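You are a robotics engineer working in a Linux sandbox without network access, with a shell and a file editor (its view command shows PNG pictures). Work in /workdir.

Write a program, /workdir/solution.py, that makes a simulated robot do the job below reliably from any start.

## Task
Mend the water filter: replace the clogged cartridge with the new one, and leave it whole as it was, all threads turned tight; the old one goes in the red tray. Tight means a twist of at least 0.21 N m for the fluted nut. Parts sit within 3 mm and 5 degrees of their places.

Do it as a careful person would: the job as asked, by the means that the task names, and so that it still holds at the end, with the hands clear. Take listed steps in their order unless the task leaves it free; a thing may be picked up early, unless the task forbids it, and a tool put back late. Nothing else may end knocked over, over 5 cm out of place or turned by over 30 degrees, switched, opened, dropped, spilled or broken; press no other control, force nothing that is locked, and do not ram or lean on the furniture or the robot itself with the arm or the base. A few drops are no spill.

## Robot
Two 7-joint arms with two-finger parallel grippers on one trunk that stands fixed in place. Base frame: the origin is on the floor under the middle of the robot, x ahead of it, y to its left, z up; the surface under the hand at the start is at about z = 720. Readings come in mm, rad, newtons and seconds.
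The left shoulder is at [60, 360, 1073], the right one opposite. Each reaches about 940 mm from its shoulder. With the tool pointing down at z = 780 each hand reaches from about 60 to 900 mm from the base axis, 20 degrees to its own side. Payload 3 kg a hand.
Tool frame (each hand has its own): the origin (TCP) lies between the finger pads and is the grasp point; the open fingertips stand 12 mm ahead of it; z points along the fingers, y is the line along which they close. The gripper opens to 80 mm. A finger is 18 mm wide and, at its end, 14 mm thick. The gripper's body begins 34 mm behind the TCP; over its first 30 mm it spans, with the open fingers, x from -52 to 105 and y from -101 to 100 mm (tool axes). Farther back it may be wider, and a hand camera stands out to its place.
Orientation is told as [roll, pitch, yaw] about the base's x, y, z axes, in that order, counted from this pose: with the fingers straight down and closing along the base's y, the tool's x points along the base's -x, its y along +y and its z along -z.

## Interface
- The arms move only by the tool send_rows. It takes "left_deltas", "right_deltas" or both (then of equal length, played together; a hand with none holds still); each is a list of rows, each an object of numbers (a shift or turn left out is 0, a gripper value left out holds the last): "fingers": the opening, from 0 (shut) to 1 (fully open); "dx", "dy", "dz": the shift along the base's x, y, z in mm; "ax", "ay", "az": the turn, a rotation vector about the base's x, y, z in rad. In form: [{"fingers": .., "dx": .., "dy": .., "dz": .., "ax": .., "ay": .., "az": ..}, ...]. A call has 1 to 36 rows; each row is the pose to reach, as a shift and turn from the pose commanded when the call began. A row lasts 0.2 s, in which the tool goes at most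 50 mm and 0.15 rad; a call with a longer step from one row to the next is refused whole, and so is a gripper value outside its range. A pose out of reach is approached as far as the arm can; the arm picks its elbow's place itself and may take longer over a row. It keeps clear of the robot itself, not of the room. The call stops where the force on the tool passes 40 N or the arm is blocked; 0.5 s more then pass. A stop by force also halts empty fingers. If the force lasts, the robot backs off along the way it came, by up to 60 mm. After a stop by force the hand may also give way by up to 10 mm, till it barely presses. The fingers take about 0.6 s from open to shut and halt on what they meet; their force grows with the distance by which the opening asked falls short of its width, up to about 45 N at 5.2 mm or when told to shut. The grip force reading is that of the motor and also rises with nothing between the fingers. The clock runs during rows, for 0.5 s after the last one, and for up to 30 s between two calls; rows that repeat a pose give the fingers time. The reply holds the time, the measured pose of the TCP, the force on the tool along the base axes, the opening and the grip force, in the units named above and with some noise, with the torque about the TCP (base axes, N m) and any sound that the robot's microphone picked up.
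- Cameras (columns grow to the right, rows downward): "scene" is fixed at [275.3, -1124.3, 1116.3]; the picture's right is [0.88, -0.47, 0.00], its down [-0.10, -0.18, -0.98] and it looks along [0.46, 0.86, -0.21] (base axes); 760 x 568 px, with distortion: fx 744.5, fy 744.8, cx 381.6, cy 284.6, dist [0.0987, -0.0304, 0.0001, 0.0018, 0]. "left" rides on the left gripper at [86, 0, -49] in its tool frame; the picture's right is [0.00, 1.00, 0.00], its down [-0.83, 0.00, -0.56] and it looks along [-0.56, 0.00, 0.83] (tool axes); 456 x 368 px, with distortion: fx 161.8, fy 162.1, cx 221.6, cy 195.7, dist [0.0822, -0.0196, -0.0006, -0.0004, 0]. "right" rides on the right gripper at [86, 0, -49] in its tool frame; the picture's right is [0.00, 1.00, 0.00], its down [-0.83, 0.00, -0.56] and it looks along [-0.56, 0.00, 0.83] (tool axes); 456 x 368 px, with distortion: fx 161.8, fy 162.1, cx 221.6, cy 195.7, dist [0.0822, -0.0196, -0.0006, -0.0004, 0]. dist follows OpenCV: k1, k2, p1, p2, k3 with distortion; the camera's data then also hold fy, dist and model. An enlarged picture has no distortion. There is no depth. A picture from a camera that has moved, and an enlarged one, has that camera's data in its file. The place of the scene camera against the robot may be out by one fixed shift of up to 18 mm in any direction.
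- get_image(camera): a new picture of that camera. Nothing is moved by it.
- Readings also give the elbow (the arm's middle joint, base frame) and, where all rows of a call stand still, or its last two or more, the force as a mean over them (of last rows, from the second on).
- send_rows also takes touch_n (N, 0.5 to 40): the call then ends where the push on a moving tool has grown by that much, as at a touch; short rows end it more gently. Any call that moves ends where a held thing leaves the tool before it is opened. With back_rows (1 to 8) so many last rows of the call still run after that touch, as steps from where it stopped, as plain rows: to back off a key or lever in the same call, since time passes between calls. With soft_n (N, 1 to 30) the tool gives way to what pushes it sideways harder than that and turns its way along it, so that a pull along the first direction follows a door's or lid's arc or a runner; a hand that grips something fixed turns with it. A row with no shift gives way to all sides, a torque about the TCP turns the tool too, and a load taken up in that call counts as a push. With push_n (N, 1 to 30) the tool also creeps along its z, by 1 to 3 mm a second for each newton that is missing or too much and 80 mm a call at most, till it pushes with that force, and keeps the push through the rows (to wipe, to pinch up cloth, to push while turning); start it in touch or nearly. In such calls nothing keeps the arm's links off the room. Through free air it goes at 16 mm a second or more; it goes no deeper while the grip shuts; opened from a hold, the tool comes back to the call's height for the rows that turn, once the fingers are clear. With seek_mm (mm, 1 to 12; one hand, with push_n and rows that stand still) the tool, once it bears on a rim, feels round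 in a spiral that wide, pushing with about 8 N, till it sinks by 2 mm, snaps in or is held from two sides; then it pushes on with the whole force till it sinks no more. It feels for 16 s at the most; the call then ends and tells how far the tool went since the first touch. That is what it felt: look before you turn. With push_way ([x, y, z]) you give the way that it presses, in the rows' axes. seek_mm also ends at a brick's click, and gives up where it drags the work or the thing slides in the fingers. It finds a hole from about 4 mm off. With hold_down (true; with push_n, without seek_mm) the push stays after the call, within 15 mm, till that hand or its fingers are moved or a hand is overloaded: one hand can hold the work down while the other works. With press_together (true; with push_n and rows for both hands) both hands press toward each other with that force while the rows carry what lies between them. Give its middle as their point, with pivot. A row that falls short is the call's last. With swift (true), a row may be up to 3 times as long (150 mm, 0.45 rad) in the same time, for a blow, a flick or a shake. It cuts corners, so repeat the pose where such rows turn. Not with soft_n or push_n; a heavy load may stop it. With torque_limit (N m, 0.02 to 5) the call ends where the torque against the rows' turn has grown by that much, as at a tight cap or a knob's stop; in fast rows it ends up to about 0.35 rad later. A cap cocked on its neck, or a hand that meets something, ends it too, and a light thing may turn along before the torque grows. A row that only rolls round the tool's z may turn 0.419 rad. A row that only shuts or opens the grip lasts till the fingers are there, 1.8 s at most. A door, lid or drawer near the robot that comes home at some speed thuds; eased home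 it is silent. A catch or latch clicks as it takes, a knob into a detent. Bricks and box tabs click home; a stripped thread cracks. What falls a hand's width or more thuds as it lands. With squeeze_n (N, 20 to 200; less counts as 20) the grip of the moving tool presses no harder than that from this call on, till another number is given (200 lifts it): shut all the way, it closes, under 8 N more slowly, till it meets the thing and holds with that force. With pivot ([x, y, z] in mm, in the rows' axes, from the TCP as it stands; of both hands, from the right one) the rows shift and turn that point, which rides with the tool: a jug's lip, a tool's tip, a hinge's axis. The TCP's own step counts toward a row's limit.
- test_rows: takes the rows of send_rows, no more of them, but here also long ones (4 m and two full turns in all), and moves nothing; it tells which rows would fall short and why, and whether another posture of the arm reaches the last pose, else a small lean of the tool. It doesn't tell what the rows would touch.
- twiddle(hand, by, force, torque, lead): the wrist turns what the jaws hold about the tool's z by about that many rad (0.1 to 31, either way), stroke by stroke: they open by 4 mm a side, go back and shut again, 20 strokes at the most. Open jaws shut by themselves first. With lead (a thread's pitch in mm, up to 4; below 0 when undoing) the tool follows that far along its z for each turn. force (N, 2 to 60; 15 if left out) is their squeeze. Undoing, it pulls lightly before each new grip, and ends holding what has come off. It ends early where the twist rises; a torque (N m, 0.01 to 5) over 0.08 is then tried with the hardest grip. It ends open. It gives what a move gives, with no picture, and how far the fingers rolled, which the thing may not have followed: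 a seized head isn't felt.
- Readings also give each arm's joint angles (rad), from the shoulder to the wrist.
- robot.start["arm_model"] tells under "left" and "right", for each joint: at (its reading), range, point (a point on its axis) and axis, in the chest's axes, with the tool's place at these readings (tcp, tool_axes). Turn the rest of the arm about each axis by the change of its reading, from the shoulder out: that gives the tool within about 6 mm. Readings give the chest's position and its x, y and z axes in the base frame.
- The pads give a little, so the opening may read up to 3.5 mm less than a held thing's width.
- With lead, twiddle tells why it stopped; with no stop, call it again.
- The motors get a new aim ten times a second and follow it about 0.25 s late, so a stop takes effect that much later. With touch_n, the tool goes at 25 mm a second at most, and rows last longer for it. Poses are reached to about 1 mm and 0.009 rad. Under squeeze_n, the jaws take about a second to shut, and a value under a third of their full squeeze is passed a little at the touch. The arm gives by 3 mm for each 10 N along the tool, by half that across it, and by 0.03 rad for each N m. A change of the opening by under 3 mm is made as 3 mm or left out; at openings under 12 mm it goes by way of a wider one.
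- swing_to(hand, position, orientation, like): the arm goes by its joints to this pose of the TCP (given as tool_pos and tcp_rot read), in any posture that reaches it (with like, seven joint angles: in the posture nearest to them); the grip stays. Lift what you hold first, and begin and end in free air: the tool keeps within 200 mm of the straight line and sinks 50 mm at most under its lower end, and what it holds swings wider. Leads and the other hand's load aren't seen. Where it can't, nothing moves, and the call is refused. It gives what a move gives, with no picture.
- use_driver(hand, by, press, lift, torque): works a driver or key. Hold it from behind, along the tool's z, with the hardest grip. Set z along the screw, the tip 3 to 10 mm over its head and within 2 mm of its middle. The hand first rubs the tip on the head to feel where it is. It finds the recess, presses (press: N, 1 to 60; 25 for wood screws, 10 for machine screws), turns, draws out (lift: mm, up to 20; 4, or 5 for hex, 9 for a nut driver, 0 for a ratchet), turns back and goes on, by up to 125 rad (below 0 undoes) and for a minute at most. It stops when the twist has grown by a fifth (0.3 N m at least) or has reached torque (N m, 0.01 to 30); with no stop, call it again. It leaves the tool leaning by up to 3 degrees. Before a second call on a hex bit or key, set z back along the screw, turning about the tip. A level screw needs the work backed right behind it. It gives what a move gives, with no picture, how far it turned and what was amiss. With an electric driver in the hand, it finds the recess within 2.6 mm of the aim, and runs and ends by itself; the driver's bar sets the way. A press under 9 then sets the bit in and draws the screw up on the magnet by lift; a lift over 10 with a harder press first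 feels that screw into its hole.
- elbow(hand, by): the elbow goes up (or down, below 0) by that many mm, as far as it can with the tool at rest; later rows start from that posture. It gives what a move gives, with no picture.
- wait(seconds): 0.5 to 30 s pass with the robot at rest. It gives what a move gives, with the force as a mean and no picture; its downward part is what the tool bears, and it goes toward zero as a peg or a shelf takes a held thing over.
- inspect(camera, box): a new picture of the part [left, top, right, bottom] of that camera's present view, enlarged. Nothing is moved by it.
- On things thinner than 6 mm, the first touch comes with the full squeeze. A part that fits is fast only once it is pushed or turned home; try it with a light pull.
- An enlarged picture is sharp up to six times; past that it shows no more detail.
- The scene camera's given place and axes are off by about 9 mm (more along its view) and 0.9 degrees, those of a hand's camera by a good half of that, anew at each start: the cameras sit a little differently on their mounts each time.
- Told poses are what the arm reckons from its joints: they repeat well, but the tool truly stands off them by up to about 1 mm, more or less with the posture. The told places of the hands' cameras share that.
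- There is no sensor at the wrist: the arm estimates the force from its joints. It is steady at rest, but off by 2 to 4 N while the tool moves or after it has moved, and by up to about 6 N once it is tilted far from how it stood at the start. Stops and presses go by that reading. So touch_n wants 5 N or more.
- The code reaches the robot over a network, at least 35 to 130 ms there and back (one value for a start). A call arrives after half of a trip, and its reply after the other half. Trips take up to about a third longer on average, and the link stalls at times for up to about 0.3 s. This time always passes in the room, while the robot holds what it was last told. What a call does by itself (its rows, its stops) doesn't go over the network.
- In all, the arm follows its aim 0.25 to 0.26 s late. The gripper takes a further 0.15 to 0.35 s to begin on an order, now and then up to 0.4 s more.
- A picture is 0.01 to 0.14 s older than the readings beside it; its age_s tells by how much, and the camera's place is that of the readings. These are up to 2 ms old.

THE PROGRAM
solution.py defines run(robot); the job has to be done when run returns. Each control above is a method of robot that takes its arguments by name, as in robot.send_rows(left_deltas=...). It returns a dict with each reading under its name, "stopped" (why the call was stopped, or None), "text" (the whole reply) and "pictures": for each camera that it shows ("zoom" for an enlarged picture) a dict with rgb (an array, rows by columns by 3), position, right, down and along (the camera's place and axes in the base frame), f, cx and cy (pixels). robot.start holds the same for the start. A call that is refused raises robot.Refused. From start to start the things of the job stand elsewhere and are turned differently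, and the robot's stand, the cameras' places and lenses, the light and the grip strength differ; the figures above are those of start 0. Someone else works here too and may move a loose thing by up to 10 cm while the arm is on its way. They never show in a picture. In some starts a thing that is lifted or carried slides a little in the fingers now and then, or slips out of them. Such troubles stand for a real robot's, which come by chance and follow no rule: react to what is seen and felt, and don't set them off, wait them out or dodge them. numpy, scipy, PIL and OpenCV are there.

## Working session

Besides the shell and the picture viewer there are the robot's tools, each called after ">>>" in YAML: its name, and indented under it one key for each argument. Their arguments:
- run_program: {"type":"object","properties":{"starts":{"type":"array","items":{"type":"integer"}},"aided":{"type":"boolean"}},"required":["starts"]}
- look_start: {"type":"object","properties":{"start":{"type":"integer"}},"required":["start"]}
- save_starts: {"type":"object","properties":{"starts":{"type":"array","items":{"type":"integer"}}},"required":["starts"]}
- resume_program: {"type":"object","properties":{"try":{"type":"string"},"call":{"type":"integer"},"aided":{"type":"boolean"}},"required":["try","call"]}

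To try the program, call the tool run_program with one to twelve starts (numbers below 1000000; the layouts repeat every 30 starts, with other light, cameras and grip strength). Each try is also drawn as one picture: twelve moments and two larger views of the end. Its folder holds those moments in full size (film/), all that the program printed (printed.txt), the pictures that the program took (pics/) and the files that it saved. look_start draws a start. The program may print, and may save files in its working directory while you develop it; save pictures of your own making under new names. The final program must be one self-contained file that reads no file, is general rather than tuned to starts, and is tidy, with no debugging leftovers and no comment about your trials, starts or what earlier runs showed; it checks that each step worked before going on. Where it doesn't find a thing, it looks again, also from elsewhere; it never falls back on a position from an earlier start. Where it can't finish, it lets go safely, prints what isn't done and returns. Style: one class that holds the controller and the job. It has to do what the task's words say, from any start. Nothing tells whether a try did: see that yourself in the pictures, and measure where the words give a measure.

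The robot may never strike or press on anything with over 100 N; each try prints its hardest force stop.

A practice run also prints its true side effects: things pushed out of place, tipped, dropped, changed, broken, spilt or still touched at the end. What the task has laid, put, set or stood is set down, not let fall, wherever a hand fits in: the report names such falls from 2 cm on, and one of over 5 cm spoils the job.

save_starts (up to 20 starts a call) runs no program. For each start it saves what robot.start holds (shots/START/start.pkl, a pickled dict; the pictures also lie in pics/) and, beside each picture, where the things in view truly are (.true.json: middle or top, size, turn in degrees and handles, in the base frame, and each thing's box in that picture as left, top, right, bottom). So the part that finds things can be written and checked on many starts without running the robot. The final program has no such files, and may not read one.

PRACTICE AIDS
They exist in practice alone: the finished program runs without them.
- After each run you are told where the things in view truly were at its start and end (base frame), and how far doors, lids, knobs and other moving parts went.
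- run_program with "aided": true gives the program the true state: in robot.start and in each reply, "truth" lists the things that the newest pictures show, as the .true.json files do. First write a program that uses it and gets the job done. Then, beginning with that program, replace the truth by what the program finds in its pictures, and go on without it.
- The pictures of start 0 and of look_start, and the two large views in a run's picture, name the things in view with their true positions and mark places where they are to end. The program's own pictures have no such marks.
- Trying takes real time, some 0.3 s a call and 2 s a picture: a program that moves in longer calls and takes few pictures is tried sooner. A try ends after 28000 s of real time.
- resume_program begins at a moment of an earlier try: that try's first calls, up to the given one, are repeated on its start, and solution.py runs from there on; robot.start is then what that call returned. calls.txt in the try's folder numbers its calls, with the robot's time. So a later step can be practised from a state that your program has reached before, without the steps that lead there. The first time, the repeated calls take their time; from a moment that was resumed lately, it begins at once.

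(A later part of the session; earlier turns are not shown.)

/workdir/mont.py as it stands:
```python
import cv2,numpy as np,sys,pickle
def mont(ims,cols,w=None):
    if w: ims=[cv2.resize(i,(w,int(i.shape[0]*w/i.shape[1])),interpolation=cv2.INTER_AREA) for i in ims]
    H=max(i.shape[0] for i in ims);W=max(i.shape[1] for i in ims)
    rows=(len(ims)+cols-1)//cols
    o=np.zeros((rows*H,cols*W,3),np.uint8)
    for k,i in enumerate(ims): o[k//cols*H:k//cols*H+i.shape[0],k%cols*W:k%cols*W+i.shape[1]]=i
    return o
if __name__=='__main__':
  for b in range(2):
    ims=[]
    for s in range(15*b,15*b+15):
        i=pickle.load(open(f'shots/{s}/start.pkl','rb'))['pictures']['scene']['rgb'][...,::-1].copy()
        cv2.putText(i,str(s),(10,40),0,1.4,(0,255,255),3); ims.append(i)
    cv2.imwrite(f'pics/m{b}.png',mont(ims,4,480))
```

View /workdir/pics/m0.png

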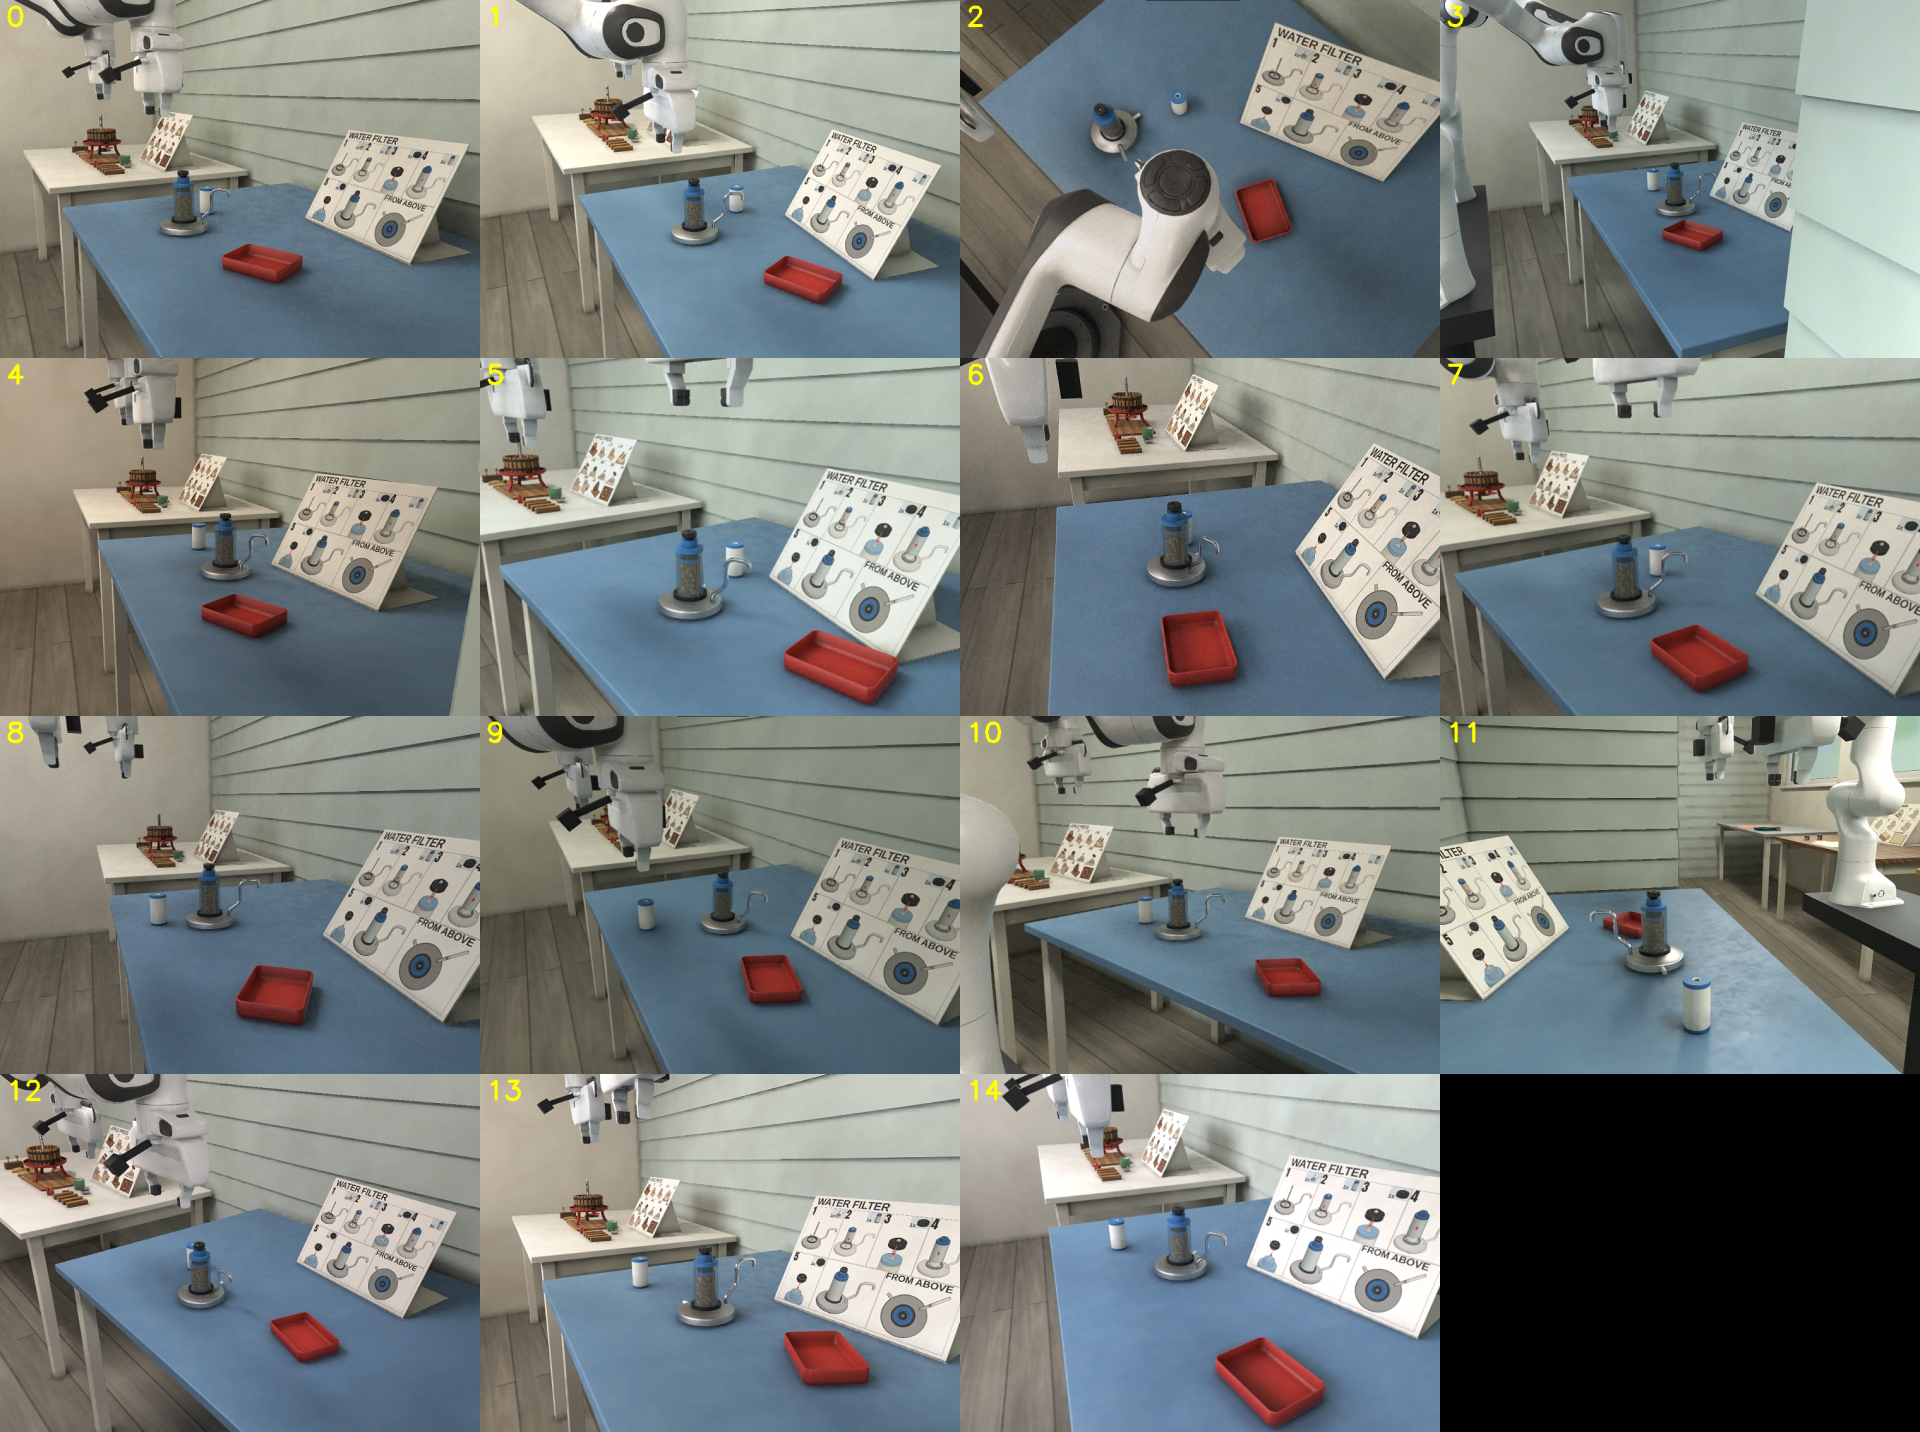

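View /workdir/pics/m1.png

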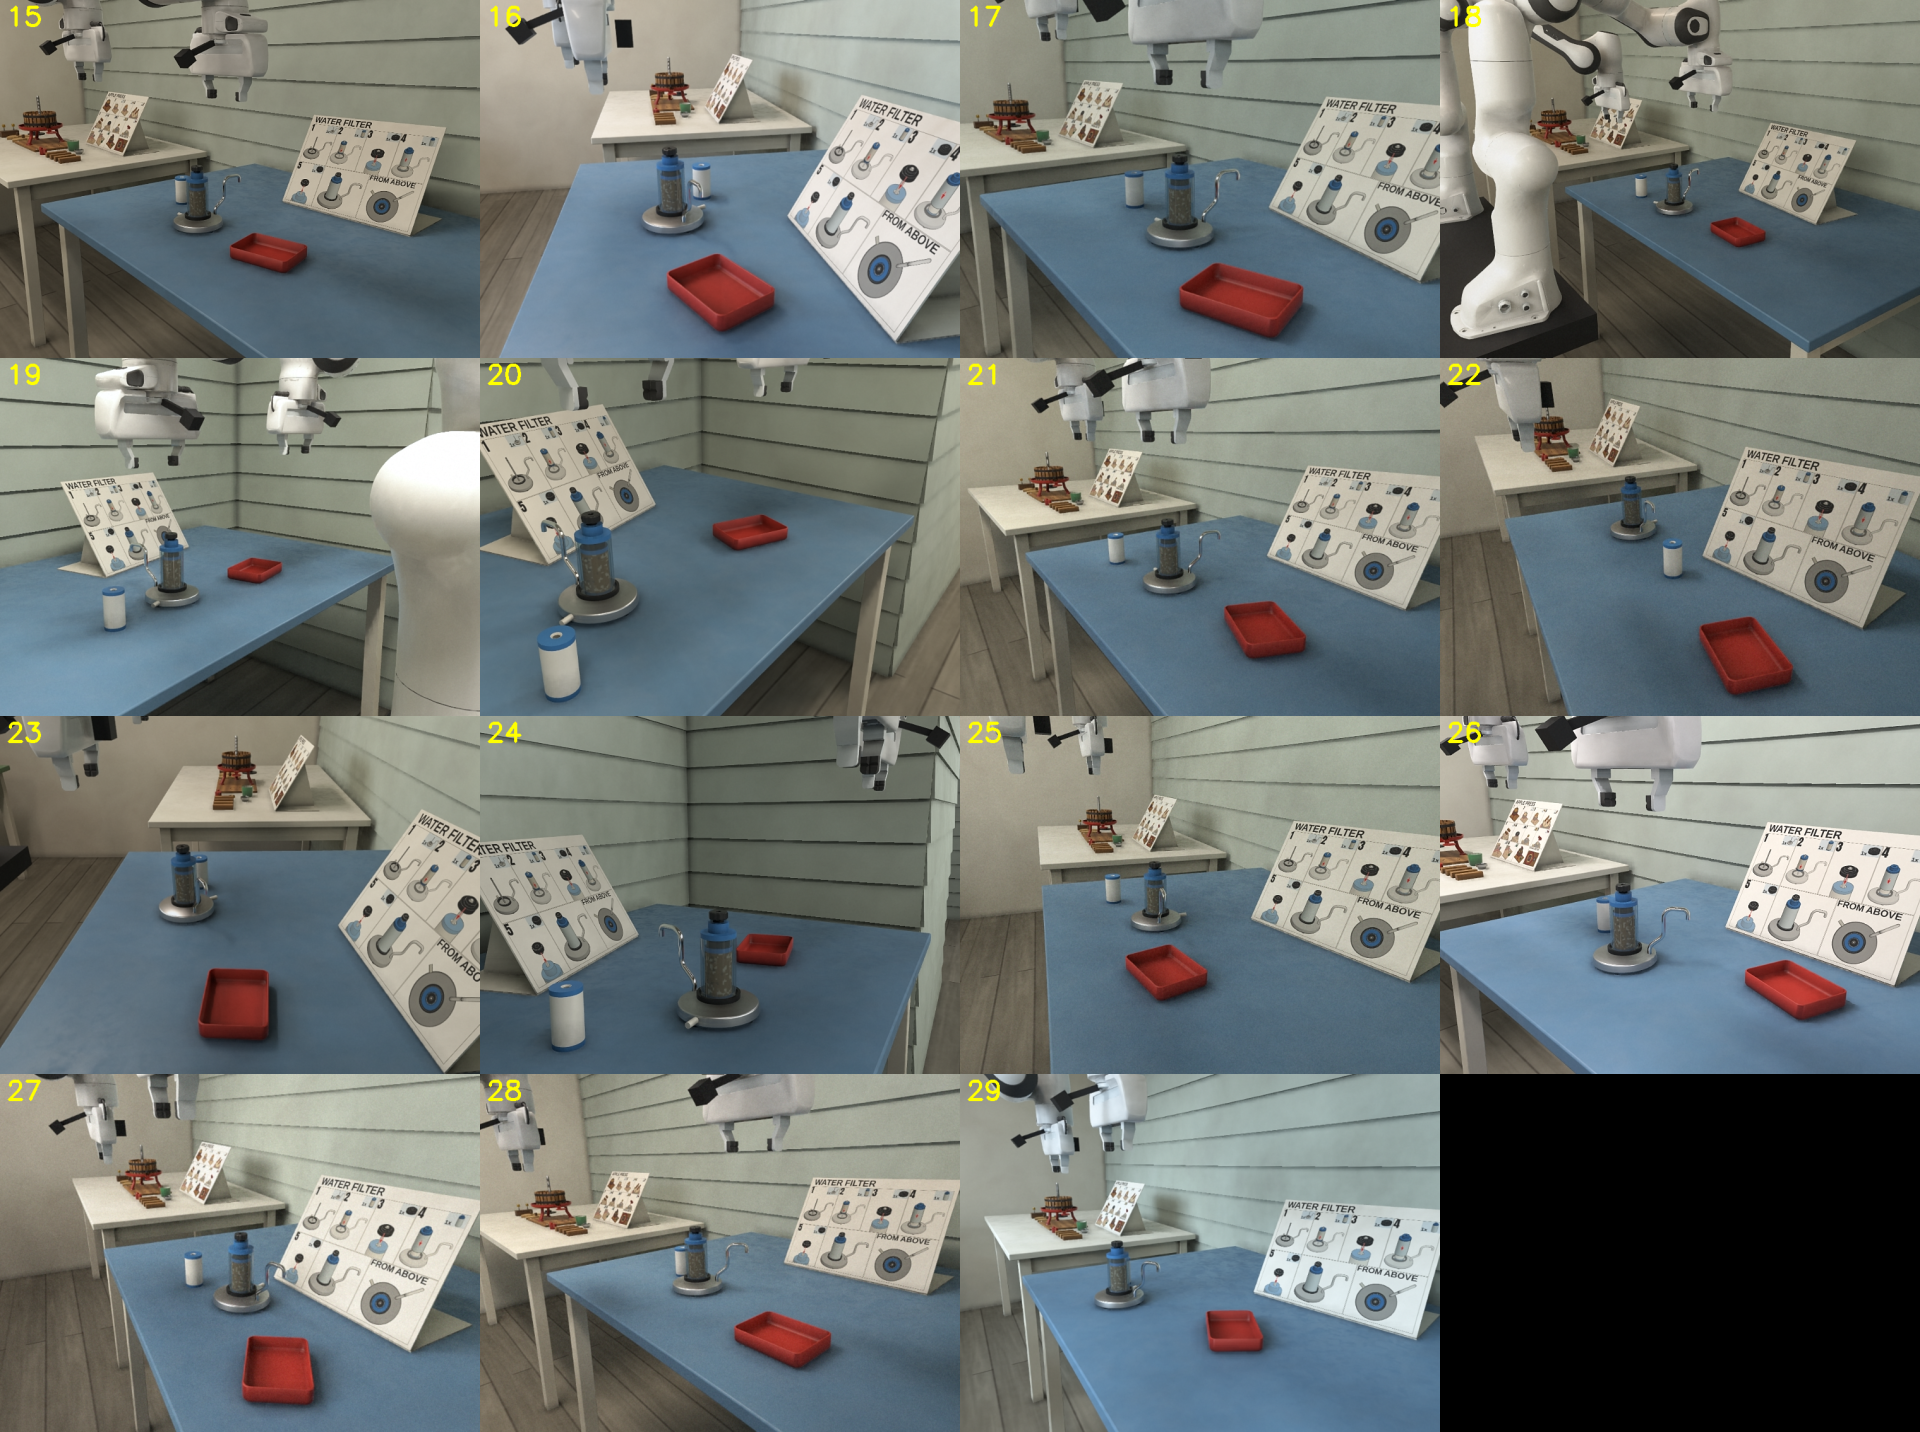

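```bash
cd /workdir; cat > solution.py <<'E'
import numpy as np, cv2
def run(robot):
    print([a for a in dir(robot) if not a.startswith('_')])
    print(robot.start.get('truth'))
    for n,b in (('card1',[450,150,760,300]),('card2',[440,280,700,420]),('filt',[230,220,440,430]),('filttop',[280,230,380,320]),('cart',[130,370,270,520])):
        r=robot.inspect(camera='scene',box=b)
        p=r['pictures']['zoom']
        print(n,{k:(v if k!='rgb' else v.shape) for k,v in p.items()})
        print(r['text'])
        cv2.imwrite(n+'.png',p['rgb'][...,::-1])
E
python3 -c "
import pickle,cv2
for s in (20,24,17):
  cv2.imwrite(f'pics/s{s}.png',pickle.load(open(f'shots/{s}/start.pkl','rb'))['pictures']['scene']['rgb'][...,::-1])
import json
for s in (20,24,17): print([(t['name'],t.get('box')) for t in json.load(open(f'shots/{s}/pics/000_scene.true.json'))['things']])
"
```

```text
[('water filter base', [96, 257, 251, 425]), ('new cartridge', [88, 424, 162, 547]), ('sealing cap', [161, 291, 199, 305]), ('clear filter housing', [148, 258, 215, 377]), ('fluted nut', [160, 243, 191, 266]), ('clogged cartridge', [157, 292, 208, 377]), ('scrap', None), ('red tray', [368, 248, 487, 305])]
[('water filter base', [283, 329, 444, 497]), ('new cartridge', [106, 419, 168, 534]), ('sealing cap', [359, 356, 396, 369]), ('clear filter housing', [348, 323, 406, 449]), ('fluted nut', [362, 307, 393, 328]), ('clogged cartridge', [355, 361, 400, 449]), ('scrap', None), ('red tray', [405, 346, 496, 398])]
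[('water filter base', [295, 268, 443, 394]), ('new cartridge', [261, 270, 291, 331]), ('sealing cap', [333, 283, 363, 294]), ('clear filter housing', [325, 258, 371, 358]), ('fluted nut', [336, 244, 360, 262]), ('clogged cartridge', [330, 289, 366, 358]), ('scrap', None), ('red tray', [347, 417, 544, 537])]
```

```bash
cd /workdir; cat > solution.py <<'E'
import numpy as np, cv2
def run(robot):
    print([a for a in dir(robot) if not a.startswith('_')])
    print(robot.start.get('truth'))
    for n,b in (('card',[470,140,760,440]),('filt',[270,230,470,410]),('filttop',[300,235,400,310]),('cart',[230,260,330,340])):
        r=robot.inspect(camera='scene',box=b)
        p=r['pictures']['zoom']
        print(n,{k:(v if k!='rgb' else v.shape) for k,v in p.items()})
        print(r['text'])
        cv2.imwrite(n+'.png',p['rgb'][...,::-1])
    r=robot.inspect(camera='right',box=[100,230,340,368])
    p=r['pictures']['zoom']
    print(n,{k:(v if k!='rgb' else v.shape) for k,v in p.items()})
    cv2.imwrite('rc.png',p['rgb'][::-1,::-1,::-1])
E
```

```text
(no output)
```

>>> run_program:
  starts: [17]
  aided: true

```text
start 17: the program ran to its end; ended at 0 s after 5 calls; force stops 0; side effects: none; picture: runs/003_start17/film.png
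truly, at the start (base frame, mm): water filter base middle [761.0, -26.0, 802.0], turned -48.0 degrees; new cartridge middle [764.0, 221.0, 762.0], turned -36.0 degrees; sealing cap middle [738.0, -20.0, 840.0], turned -48.0 degrees; clear filter housing middle [738.0, -20.0, 810.0], turned -48.0 degrees; fluted nut middle [738.0, -20.0, 880.0], turned -48.0 degrees; clogged cartridge middle [738.0, -20.0, 790.0], turned -48.0 degrees; scrap top [660.0, -296.0, 724.0], turned -68.0 degrees; red tray middle [660.0, -296.0, 735.0], turned -68.0 degrees
truly, at the end (base frame, mm): water filter base middle [761.0, -26.0, 802.0], turned -48.0 degrees; new cartridge middle [764.0, 221.0, 762.0], turned -36.0 degrees; sealing cap middle [738.0, -20.0, 840.0], turned -48.0 degrees; clear filter housing middle [738.0, -20.0, 810.0], turned -48.0 degrees; fluted nut middle [738.0, -20.0, 880.0], turned -48.0 degrees; clogged cartridge middle [738.0, -20.0, 790.0], turned -48.0 degrees; scrap top [660.0, -296.0, 724.0], turned -68.0 degrees; red tray middle [660.0, -296.0, 735.0], turned -68.0 degrees
-48.0, 'tilt': 0, 'foot_top_z': [720.0, 884.0]}, {'name': 'new cartridge', 'centre': [764.0, 221.0, 762.0], 'size': [44.0, 44.0, 85.0], 'yaw': -36.0, 'tilt': 0, 'foot_top_z': [720.0, 805.0]}, {'name': 'sealing cap', 'centre': [738.0, -20.0, 840.0], 'size': [38.0, 38.0, 14.0], 'yaw': -48.0, 'tilt': 0, 'foot_top_z': [833.0, 847.0]}, {'name': 'clear filter housing', 'centre': [738.0, -20.0, 810.0], 'size': [58.0, 58.0, 124.0], 'yaw': -48.0, 'tilt': 0, 'foot_top_z': [748.0, 872.0]}, {'name': 'fluted nut', 'centre': [738.0, -20.0, 880.0], 'size': [30.0, 30.0, 17.0], 'yaw': -48.0, 'tilt': 0, 'foot_top_z': [872.0, 889.0]}, {'name': 'clogged cartridge', 'centre': [738.0, -20.0, 790.0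], 'size': [44.0, 44.0, 85.0], 'yaw': -48.0, 'tilt': 0, 'foot_top_z': [748.0, 833.0]}, {'name': 'scrap', 'top': [660.0, -296.0, 724.0], 'size': [144.0, 104.0], 'yaw': -68.0}, {'name': 'red tray', 'centre': [660.0, -296.0, 735.0], 'size': [150.0, 110.0, 30.0], 'yaw': -68.0, 'tilt': 0, 'foot_top_z': [720.0, 750.0]}]
card {'position': array([ 270.4, -739.9, 1055.2]), 'right': array([ 0.8062, -0.5917,  0.    ]), 'down': array([-0.14  , -0.1908, -0.9716]), 'along': array([ 0.5749,  0.7833, -0.2367]), 'f': 1361.9, 'cx': 41.3, 'cy': 273.9, 'age_s': 0.032, 'rgb': (568, 760, 3)}
1.91 times; it has an f, cx and cy of its own
filt {'position': array([ 270.4, -739.9, 1055.2]), 'right': array([ 0.8062, -0.5917,  0.    ]), 'down': array([-0.14  , -0.1908, -0.9716]), 'along': array([ 0.5749,  0.7833, -0.2367]), 'f': 2260.9, 'cx': 416.6, 'cy': 172.6, 'age_s': 0.022, 'rgb': (568, 760, 3)}
3.17 times; it has an f, cx and cy of its own
filttop {'position': array([ 270.4, -739.9, 1055.2]), 'right': array([ 0.8062, -0.5917,  0.    ]), 'down': array([-0.14  , -0.1908, -0.9716]), 'along': array([ 0.5749,  0.7833, -0.2367]), 'f': 5414.7, 'cx': 619.4, 'cy': 375.7, 'age_s': 0.022, 'rgb': (568, 760, 3)}
7.58 times; it has an f, cx and cy of its own
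cart {'position': array([ 270.4, -739.9, 1055.2]), 'right': array([ 0.8062, -0.5917,  0.    ]), 'down': array([-0.14  , -0.1908, -0.9716]), 'along': array([ 0.5749,  0.7833, -0.2367]), 'f': 5076.9, 'cx': 1100.2, 'cy': 174.9, 'age_s': 0.035, 'rgb': (568, 760, 3)}
7.11 times; it has an f, cx and cy of its own
cart {'position': array([ 466.7, -315.4, 1095.2]), 'right': array([-1.e-03,  1.e+00,  7.e-04]), 'down': array([8.258e-01, 5.000e-04, 5.639e-01]), 'along': array([ 0.5639,  0.0012, -0.8258]), 'f': 319.4, 'cx': 230.6, 'cy': 7.8, 'age_s': 0.018, 'rgb': (373, 456, 3)}
```

```bash
cd /workdir; ls -R runs/003_start17 | head -40; head -c 600 runs/003_start17/printed.txt; cat runs/003_start17/calls.txt
```

```text
runs/003_start17:
calls.txt
card.png
cart.png
film
film.png
filt.png
filttop.png
pics
printed.txt
rc.png
solution.py

runs/003_start17/film:
00_0s.png
01_0s.png
02_0s.png
03_0s.png
04_0s.png
05_0s.png
06_0s.png
07_0s.png
08_0s.png
09_0s.png
10_0s.png
11_0s.png

runs/003_start17/pics:
000_left.json
000_left.png
000_right.json
000_right.png
000_scene.json
000_scene.png
001_zoom.json
001_zoom.png
002_zoom.json
002_zoom.png
003_zoom.json
003_zoom.png
['Refused', 'start']
[{'name': 'water filter base', 'centre': [761.0, -26.0, 802.0], 'size': [182.0, 162.0, 164.0], 'yaw': -48.0, 'tilt': 0, 'foot_top_z': [720.0, 884.0]}, {'name': 'new cartridge', 'centre': [764.0, 221.0, 762.0], 'size': [44.0, 44.0, 85.0], 'yaw': -36.0, 'tilt': 0, 'foot_top_z': [720.0, 805.0]}, {'name': 'sealing cap', 'centre': [738.0, -20.0, 840.0], 'size': [38.0, 38.0, 14.0], 'yaw': -48.0, 'tilt': 0, 'foot_top_z': [833.0, 847.0]}, {'name': 'clear filter housing', 'centre': [738.0, -20.0, 810.0], 'size': [58.0, 58.0, 124.0], 'yaw': -48.0, 'tilt': 0, 'foot_top_z': [748.0, 871 0.1 s inspect
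2 0.1 s inspect
3 0.2 s inspect
4 0.3 s inspect
5 0.4 s inspect
```

View /workdir/runs/003_start17/card.png

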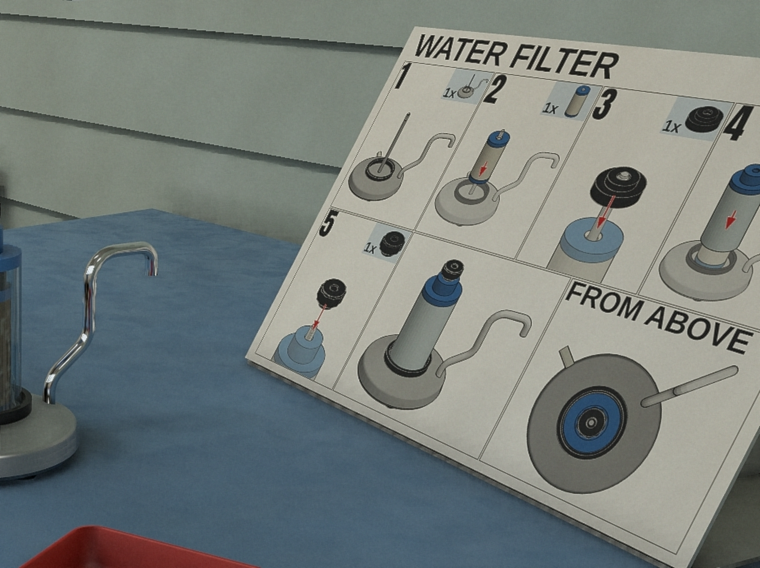

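View /workdir/runs/003_start17/filt.png

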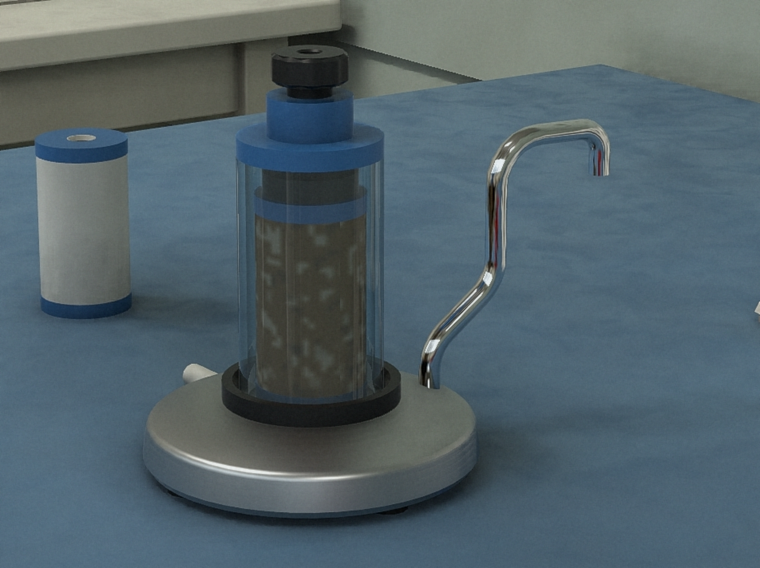

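View /workdir/runs/003_start17/filttop.png

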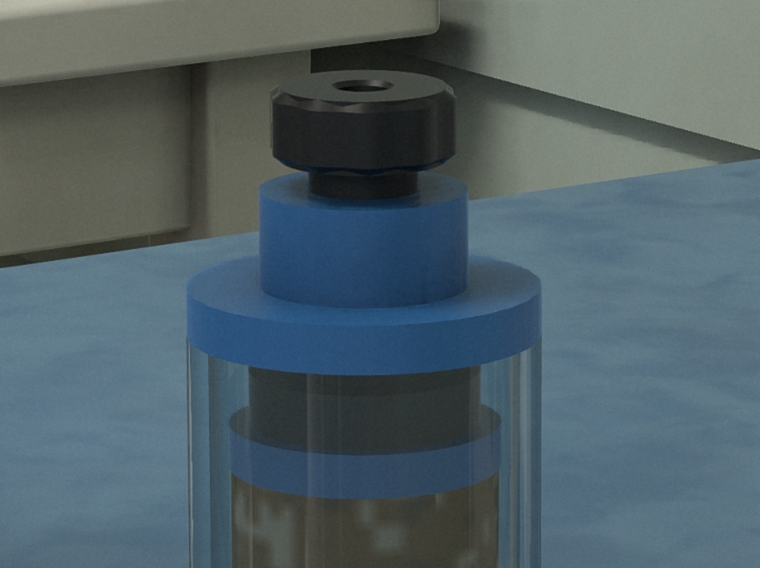

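```bash
mkdir -p /workdir/dev; cd /workdir; cat > dev/base.py <<'E'
import numpy as np, cv2, pickle, json
from scipy.spatial.transform import Rotation as Rot
R0=np.diag([-1.,1.,-1.])
def ori(az=0,tilt=0,spin=0):
    return Rot.from_euler('z',az,degrees=True).as_matrix()@Rot.from_euler('y',-tilt,degrees=True).as_matrix()@R0@Rot.from_euler('z',spin,degrees=True).as_matrix()
class B:
    def __init__(s,robot):
        s.r=robot; s.last=dict(robot.start); s.n=0
        s.T={t['name']:t for t in robot.start.get('truth') or []}
    def upd(s,r,say=None):
        s.last.update(r)
        if say: print('--',say,'\n',s.brief(r))
        return r
    def brief(s,r,h=None):
        return '\n'.join(l for l in r['text'].split('\n') if not l.startswith('chest') and 'elbow' not in l and not l.startswith(s.other))
    other='zzz'
    def pose(s,h):
        return np.array(s.last[h+'_tool_pos'],float),Rot.from_euler('xyz',s.last[h+'_tcp_rot']).as_matrix()@R0
    def rows(s,h,p,R,v=30,w=0.12,f=None,hold=1):
        p0,Ra=s.pose(h)
        d=np.array(p,float)-p0; rv=Rot.from_matrix((Ra if R is None else R)@Ra.T).as_rotvec()
        n=int(max(1,np.ceil(np.linalg.norm(d)/v),np.ceil(np.linalg.norm(rv)/w)))
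        n=min(n,36-hold)
        out=[]
        for k in list(range(1,n+1))+[n]*hold:
            row=dict(zip(('dx','dy','dz','ax','ay','az'),map(float,np.r_[d,rv]*k/n)))
            if f is not None: row['fingers']=f
            out.append(row)
        return out
    def go(s,h,p,R=None,v=30,w=0.12,f=None,say=None,hold=1,**kw):
        s.other='left' if h=='right' else 'right'
        r=s.upd(s.r.send_rows(**{h+'_deltas':s.rows(h,p,R,v,w,f,hold)},**kw),say)
        if r['stopped']: print('STOP',r['stopped'])
        return r
    def by(s,h,d,**kw):
        return s.go(h,s.pose(h)[0]+np.array(d,float),None,**kw)
    def grip(s,h,f,say=None,**kw):
        s.other='left' if h=='right' else 'right'
        return s.upd(s.r.send_rows(**{h+'_deltas':[{'fingers':f}]*2},**kw),say)
    def shot(s,cam,name,at=None,half=60):
        if at is None:
            p=s.r.get_image(camera=cam)['pictures'][cam]
        else:
            if cam=='scene':
                c=s.r.start['pictures']['scene']; C=np.array(c['position']); M=np.array([c['right'],c['down'],c['along']]); W,H=760,568
            else:
                c=s.r.start['pictures'][cam]; P,R=s.pose(cam); C=P+R@np.array([86,0,-49.]); M=(R@np.array([[0,1,0],[-.83,0,-.56],[-.56,0,.83]]).T).T; W,H=456,368
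            q=M@(np.array(at)-C); u=c['cx']+c['f']*q[0]/q[2]; v=c['cy']+c['f']*q[1]/q[2]; hw=half*c['f']/q[2]
            box=[max(0,u-hw*W/H),max(0,v-hw),min(W,u+hw*W/H),min(H,v+hw)]
            p=s.r.inspect(camera=cam,box=[int(round(b)) for b in box])['pictures']['zoom']
        cv2.imwrite(name+'.png',p['rgb'][...,::-1])
        pickle.dump({'pic':p,'read':{k:v for k,v in s.last.items() if k not in('pictures','arm_model')}},open(name+'.pkl','wb'))
        return p
E
cat > dev/e1.py <<'E'
def run(robot):
    b=B(robot)
    c=np.array(b.T['fluted nut']['centre'])
    C=np.array(robot.start['pictures']['scene']['position'])
    P=np.array([600,-250,900.])
    az=np.degrees(np.arctan2(*(P-C)[1::-1]))
    r=b.go('right',P,ori(az-90),say='side')
    print(r.keys(), r.get('pictures',{}).keys())
    b.shot('scene','g_side',P+[0,0,70],110)
    b.go('right',P,ori(az),say='front')
    b.shot('scene','g_front',P+[0,0,70],110)
    b.go('right',[600,-250,1000],ori(20))
    b.go('right',c+[0,0,70],ori(20),say='above')
    b.shot('right','above')
    b.shot('right','above_z',c,40)
    b.go('right',c+[0,0,5],ori(20),f=0.55,say='at nut')
    b.shot('right','atnut_z',c,40)
    b.grip('right',0,squeeze_n=20,say='grip')
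    b.shot('scene','gripnut',c,50)
    b.upd(robot.twiddle(hand='right',by=-6.28,force=30,torque=1.0,lead=-1.25),'twiddle')
    b.shot('scene','tw1',c,50)
E
cat dev/base.py dev/e1.py > solution.py
```

```text
(no output)
```

>>> run_program:
  starts: [17]
  aided: true

```text
start 17: the program ran to its end; ended at 39 s after 14 calls; force stops 0; side effects: none; picture: runs/004_start17/film.png
truly, at the start (base frame, mm): water filter base middle [761.0, -26.0, 802.0], turned -48.0 degrees; new cartridge middle [764.0, 221.0, 762.0], turned -36.0 degrees; sealing cap middle [738.0, -20.0, 840.0], turned -48.0 degrees; clear filter housing middle [738.0, -20.0, 810.0], turned -48.0 degrees; fluted nut middle [738.0, -20.0, 880.0], turned -48.0 degrees; clogged cartridge middle [738.0, -20.0, 790.0], turned -48.0 degrees; scrap top [660.0, -296.0, 724.0], turned -68.0 degrees; red tray middle [660.0, -296.0, 735.0], turned -68.0 degrees
truly, at the end (base frame, mm): water filter base middle [761.0, -26.0, 802.0], turned -48.0 degrees; new cartridge middle [764.0, 221.0, 762.0], turned -36.0 degrees; sealing cap middle [738.0, -20.0, 840.0], turned -48.0 degrees; clear filter housing middle [738.0, -20.0, 810.0], turned -48.0 degrees; fluted nut middle [738.0, -20.0, 882.0], turned -48.0 degrees; clogged cartridge middle [738.0, -20.0, 790.0], turned -48.0 degrees; scrap top [660.0, -296.0, 724.0], turned -68.0 degrees; red tray middle [660.0, -296.0, 735.0], turned -68.0 degrees; leaflet middle [1072.0, -213.0, 853.0], turned -101.0 degrees
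2]
right_ft_force: [0.2, -0.3, -0.8]
right_ft_torque: [0.1, 0.01, -0.09]
right_finger_gap: 80.0
right_grasp_force: 0.0
right_joint angles: [0.112, 0.258, 0.089, 2.213, -0.04, 0.672, 0.82]
right joints allow a turn about the tool's z of: [1.396, -5.061]
dict_keys(['stopped', 'text', 'clock', 'left_tool_pos', 'left_tcp_rot', 'left_ft_force', 'left_ft_torque', 'left_finger_gap', 'left_grasp_force', 'left_joint angles', 'left_elbow', 'right_tool_pos', 'right_tcp_rot', 'right_ft_force', 'right_ft_torque', 'right_finger_gap', 'right_grasp_force', 'right_joint angles', 'right_elbow', "right joints allow a turn about the tool's z of", 'chest position', 'chest axes', 'truth', 'pictures']) dict_keys([])
-- front 
 clock: 5.7
right_tool_pos: [599.9, -250.3, 899.9]
right_tcp_rot: [0.003, -0.002, 0.977]
right_ft_force: [-1.0, 0.1, -0.7]
right_ft_torque: [0.03, 0.03, -0.09]
right_finger_gap: 80.0
right_grasp_force: 0.1
right_joint angles: [-0.091, 0.271, 0.29, 2.213, -0.115, 0.674, -0.698]
right joints allow a turn about the tool's z of: [2.967, -3.491]
-- above 
 clock: 10.5
right_tool_pos: [738.1, -19.4, 949.3]
right_tcp_rot: [0.0, 0.002, 0.353]
right_ft_force: [-1.0, -0.7, -0.3]
right_ft_torque: [0.06, -0.08, -0.05]
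right_finger_gap: 80.0
right_grasp_force: 0.1
right_joint angles: [0.298, 0.826, 0.26, 1.162, -0.206, 1.18, 0.204]
right joints allow a turn about the tool's z of: [2.094, -4.014]
-- at nut 
 clock: 12.0
right_tool_pos: [738.2, -19.8, 885.4]
right_tcp_rot: [0.0, 0.002, 0.344]
right_ft_force: [-0.7, 0.5, 0.0]
right_ft_torque: [-0.05, 0.08, -0.03]
right_finger_gap: 43.9
right_grasp_force: 0.1
right_joint angles: [0.304, 0.897, 0.244, 1.201, -0.216, 1.068, 0.22]
right joints allow a turn about the tool's z of: [2.094, -4.014]
-- grip 
 clock: 13.9
right_tool_pos: [738.3, -19.8, 885.6]
right_tcp_rot: [0.0, 0.002, 0.344]
right_ft_force: [0.3, 1.4, -0.1]
right_mean force: [-0.74, 0.53, 0.09]
right_ft_torque: [-0.07, 0.08, 0.0]
right_finger_gap: 27.6
right_grasp_force: 18.6
right_joint angles: [0.304, 0.897, 0.244, 1.203, -0.216, 1.068, 0.22]
right joints allow a turn about the tool's z of: [2.094, -4.014]
-- twiddle 
 clock: 38.6
right_tool_pos: [738.4, -19.9, 887.1]
right_tcp_rot: [0.005, 0.0, -2.798]
right_ft_force: [-1.6, 0.1, -1.7]
right_mean force: [-1.58, 0.11, -1.7]
right_ft_torque: [-0.03, -0.13, -0.14]
right_finger_gap: 42.3
right_grasp_force: 0.2
right_joint angles: [0.063, 0.995, 0.644, 1.182, -0.592, 1.147, -2.765]
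fingers rolled: -6.283
strokes: 3
```

```bash
cd /workdir; cat > mk.py <<'E'
import sys,cv2,glob
from mont import mont
# usage: mk.py run cols width names...
d=sorted(glob.glob(f'runs/{sys.argv[1]}*'))[-1]
ims=[]
for n in sys.argv[4:]:
    for f in sorted(glob.glob(f'{d}/{n}.png')):
        i=cv2.imread(f); w=int(sys.argv[3]); i=cv2.resize(i,(w,int(i.shape[0]*w/i.shape[1])),interpolation=cv2.INTER_AREA if w<i.shape[1] else cv2.INTER_CUBIC)
        cv2.putText(i,f[len(d)+1:-4],(4,14),0,0.5,(0,255,255),1); ims.append(i)
cv2.imwrite('pics/v.png',mont(ims,int(sys.argv[2])))
E
python3 mk.py 004 3 600 g_side g_front gripnut above above_z atnut_z; cat runs/004*/calls.txt
```

```text
1 2.0 s send_rows
2 2.0 s inspect
3 5.7 s send_rows
4 5.7 s inspect
5 7.7 s send_rows
6 10.5 s send_rows
7 10.6 s get_image
8 10.6 s inspect
9 12.0 s send_rows
10 12.1 s inspect
11 13.9 s send_rows
12 13.9 s inspect
13 38.6 s twiddle
14 38.7 s inspect
```

View /workdir/pics/v.png

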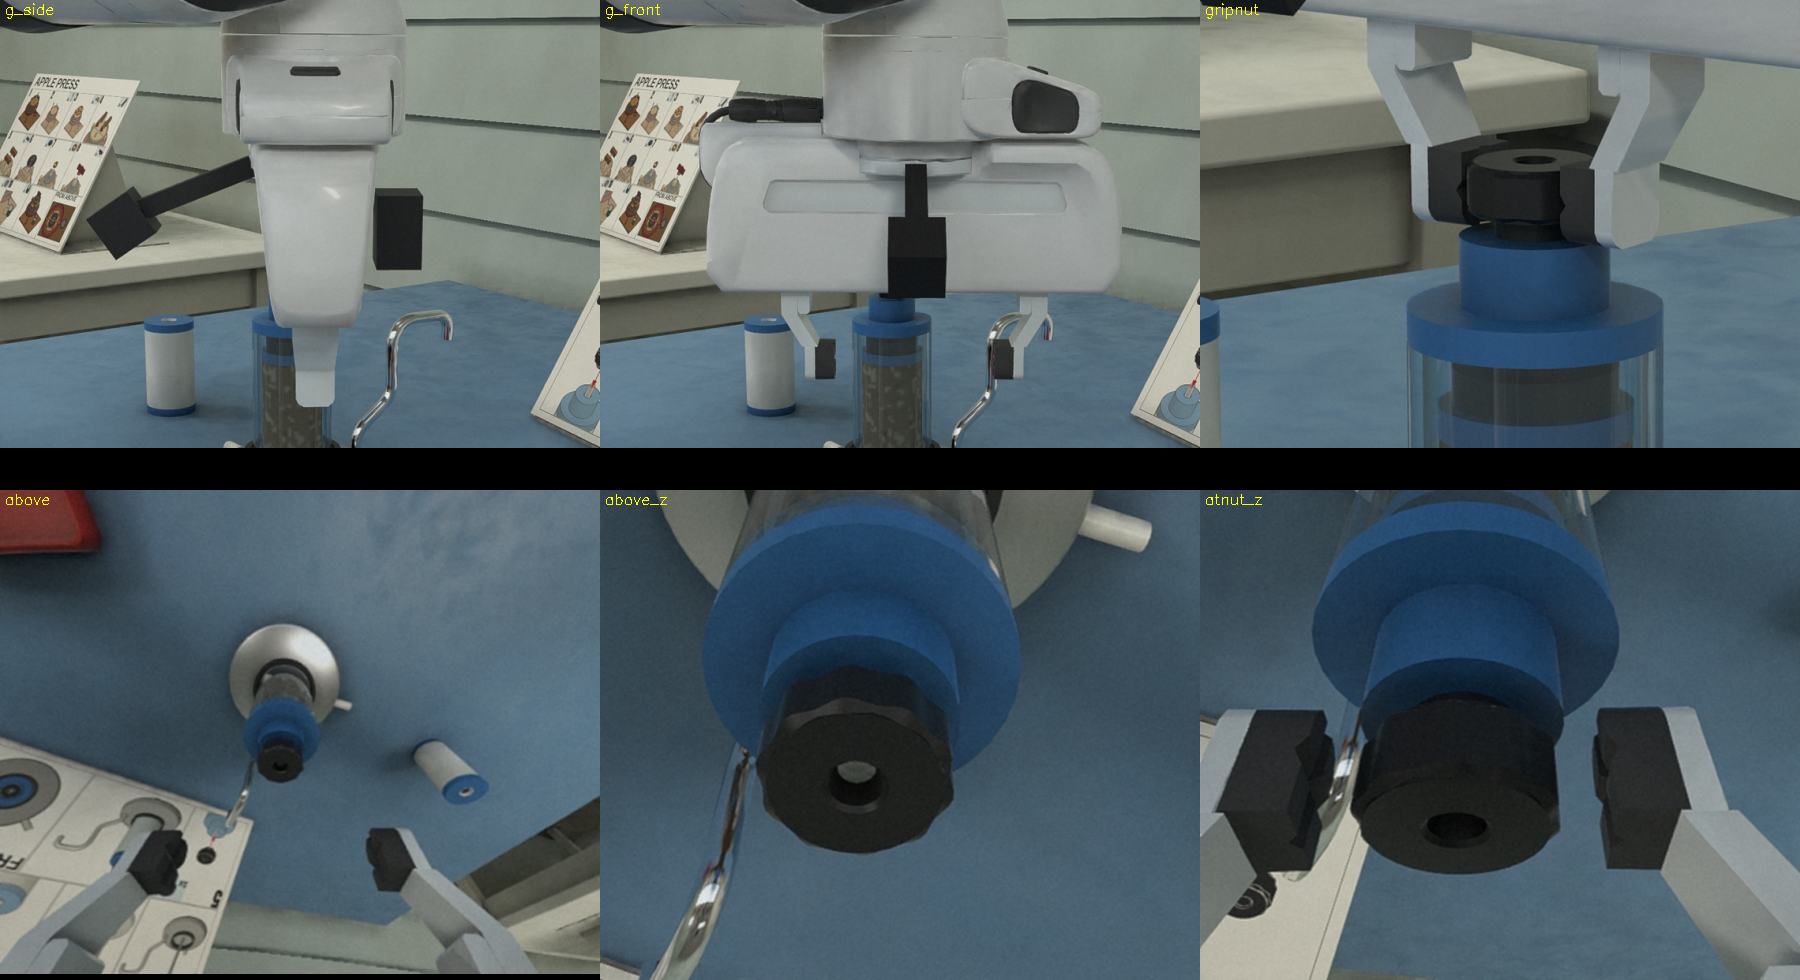

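```bash
cd /workdir; cat > dev/e2.py <<'E'
def run(robot):
    b=B(robot)
    c=np.array(b.T['fluted nut']['centre'])
    def tr(*names):
        r=robot.get_image(camera='scene')
        print([(t['name'],t['centre'],t['yaw'],t['tilt']) for t in r['truth'] if any(n in t['name'] for n in names) and 'centre' in t])
    b.go('right',c+[0,0,70],ori(20))
    b.go('right',c+[0,0,7],ori(20),f=0.55)
    for k in range(4):
        r=b.upd(robot.twiddle(hand='right',by=-18.85,force=25,torque=1.0,lead=-1.75),'twiddle')
        tr('nut','base')
        if r['right_finger_gap']<33: break
    b.shot('scene','a_off',c,40)
    b.by('right',[0,0,30],v=10,say='lift')
    b.shot('scene','b_lift',c+[0,0,20],40)
    tr('nut')
    p,R=b.pose('right')
    b.go('right',[620,-130,920],ori(20))
    b.shot('right','c_held',b.pose('right')[0],30)
    b.go('right',[620,-130,750],ori(20))
    b.by('right',[0,0,-30],touch_n=6,say='set',v=3)
    b.grip('right',0.6)
    b.by('right',[0,0,200])
    b.go('right',c+[0,0,70],ori(20))
    b.shot('right','d_rod',c,30)
    b.go('right',c+[0,0,-11],ori(20),f=0.6)
    b.grip('right',0,squeeze_n=30,say='grip')
    b.by('right',[0,0,20],v=3,say='lift housing')
    tr('hous','base','cap')
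    b.by('right',[0,0,135],v=10,say='lift housing')
    b.shot('scene','e_lifted',c,70)
    b.shot('right','f_lifted',b.pose('right')[0]-[0,0,40],60)
    b.go('right',[560,-20,1020],ori(20))
    b.go('right',[560,-20,860],ori(20))
    b.by('right',[0,0,-30],touch_n=6,say='set',v=3)
    b.grip('right',0.6)
    b.by('right',[0,0,150])
    b.go('right',c+[0,0,40],ori(20),f=1)
    b.shot('right','g_cap',c-[0,0,25],35)
    b.shot('scene','h_cap',c-[0,0,20],40)
    tr('hous','base','cap','nut')
E
cat dev/base.py dev/e2.py > solution.py
```

```text
(no output)
```

>>> run_program:
  starts: [17]
  aided: true

```text
start 17: the program ran to its end; ended at 212 s after 36 calls; force stops 0; side effects: none; picture: runs/005_start17/film.png
truly, at the start (base frame, mm): water filter base middle [761.0, -26.0, 802.0], turned -48.0 degrees; new cartridge middle [764.0, 221.0, 762.0], turned -36.0 degrees; sealing cap middle [738.0, -20.0, 840.0], turned -48.0 degrees; clear filter housing middle [738.0, -20.0, 810.0], turned -48.0 degrees; fluted nut middle [738.0, -20.0, 880.0], turned -48.0 degrees; clogged cartridge middle [738.0, -20.0, 790.0], turned -48.0 degrees; scrap top [660.0, -296.0, 724.0], turned -68.0 degrees; red tray middle [660.0, -296.0, 735.0], turned -68.0 degrees
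truly, at the end (base frame, mm): 
clock: 188.7
right_tool_pos: [738.7, -20.1, 932.2]
right_tcp_rot: [0.007, -0.005, -2.255]
right_ft_force: [-0.3, -0.5, -1.8]
right_ft_torque: [0.11, -0.09, -0.33]
right_finger_gap: 27.4
right_grasp_force: 37.2
right_joint angles: [0.079, 0.93, 0.63, 1.157, -0.539, 1.213, -3.332]
right joints allow a turn about the tool's z of: [5.76, -0.349]
[('fluted nut', [738.0, -20.0, 923.0], -17.0, 1)]
-- set 
 clock: 194.5
right_tool_pos: [712.0, -45.6, 899.1]
right_tcp_rot: [0.005, -0.003, -1.656]
right_ft_force: [0.0, 0.2, -0.4]
right_ft_torque: [0.11, 0.0, 0.03]
right_finger_gap: 27.4
right_grasp_force: 37.2
right_joint angles: [-0.36, 1.447, 1.51, 1.354, -1.442, 1.541, -3.639]
right joints allow a turn about the tool's z of: [5.76, 0.0]
-- grip 
 clock: 201.0
right_tool_pos: [711.3, -45.7, 959.8]
right_tcp_rot: [0.005, -0.003, -1.656]
right_ft_force: [-0.3, -0.5, -0.9]
right_mean force: [-0.35, -0.5, -0.89]
right_ft_torque: [0.04, 0.01, -0.09]
right_finger_gap: 0.0
right_grasp_force: 12.9
right_joint angles: [-0.337, 1.538, 1.751, 1.321, -1.588, 1.754, -3.643]
right joints allow a turn about the tool's z of: [5.585, 0.0]
-- lift housing 
 clock: 202.8
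right_tool_pos: [711.7, -46.9, 973.3]
right_tcp_rot: [0.004, -0.003, -1.665]
right_ft_force: [-1.1, 0.6, -0.4]
right_ft_torque: [-0.14, 0.04, -0.1]
right_finger_gap: 0.0
right_grasp_force: 13.0
right_joint angles: [-0.337, 1.487, 1.724, 1.307, -1.534, 1.742, -3.641]
right hand out of reach, approached as far as the arm can: row 6 (row 6: joint 7 at its end (1 is at the shoulder); short by 4.0 mm and 0.0 rad)
right joints allow a turn about the tool's z of: [5.76, 0.0]
[]
-- lift housing 
 clock: 203.8
right_tool_pos: [711.3, -46.8, 987.8]
right_tcp_rot: [0.003, -0.004, -1.664]
right_ft_force: [-1.1, -0.3, -1.1]
right_ft_torque: [0.03, -0.06, -0.15]
right_finger_gap: 0.0
right_grasp_force: 12.9
right_joint angles: [-0.321, 1.522, 1.799, 1.295, -1.592, 1.806, -3.643]
right hand out of reach, approached as far as the arm can: row 2 (row 2: joint 7 at its end (1 is at the shoulder); short by 5.0 mm and 0.0 rad)
right joints allow a turn about the tool's z of: [5.585, 0.0]
-- set 
 clock: 208.2
right_tool_pos: [711.7, -47.2, 957.5]
right_tcp_rot: [0.004, -0.004, -1.665]
right_ft_force: [-0.9, -0.2, 0.2]
right_ft_torque: [-0.01, 0.04, -0.01]
right_finger_gap: 0.0
right_grasp_force: 12.9
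right_joint angles: [-0.351, 1.463, 1.662, 1.323, -1.494, 1.686, -3.637]
right joints allow a turn about the tool's z of: [5.76, 0.0]
[]
```

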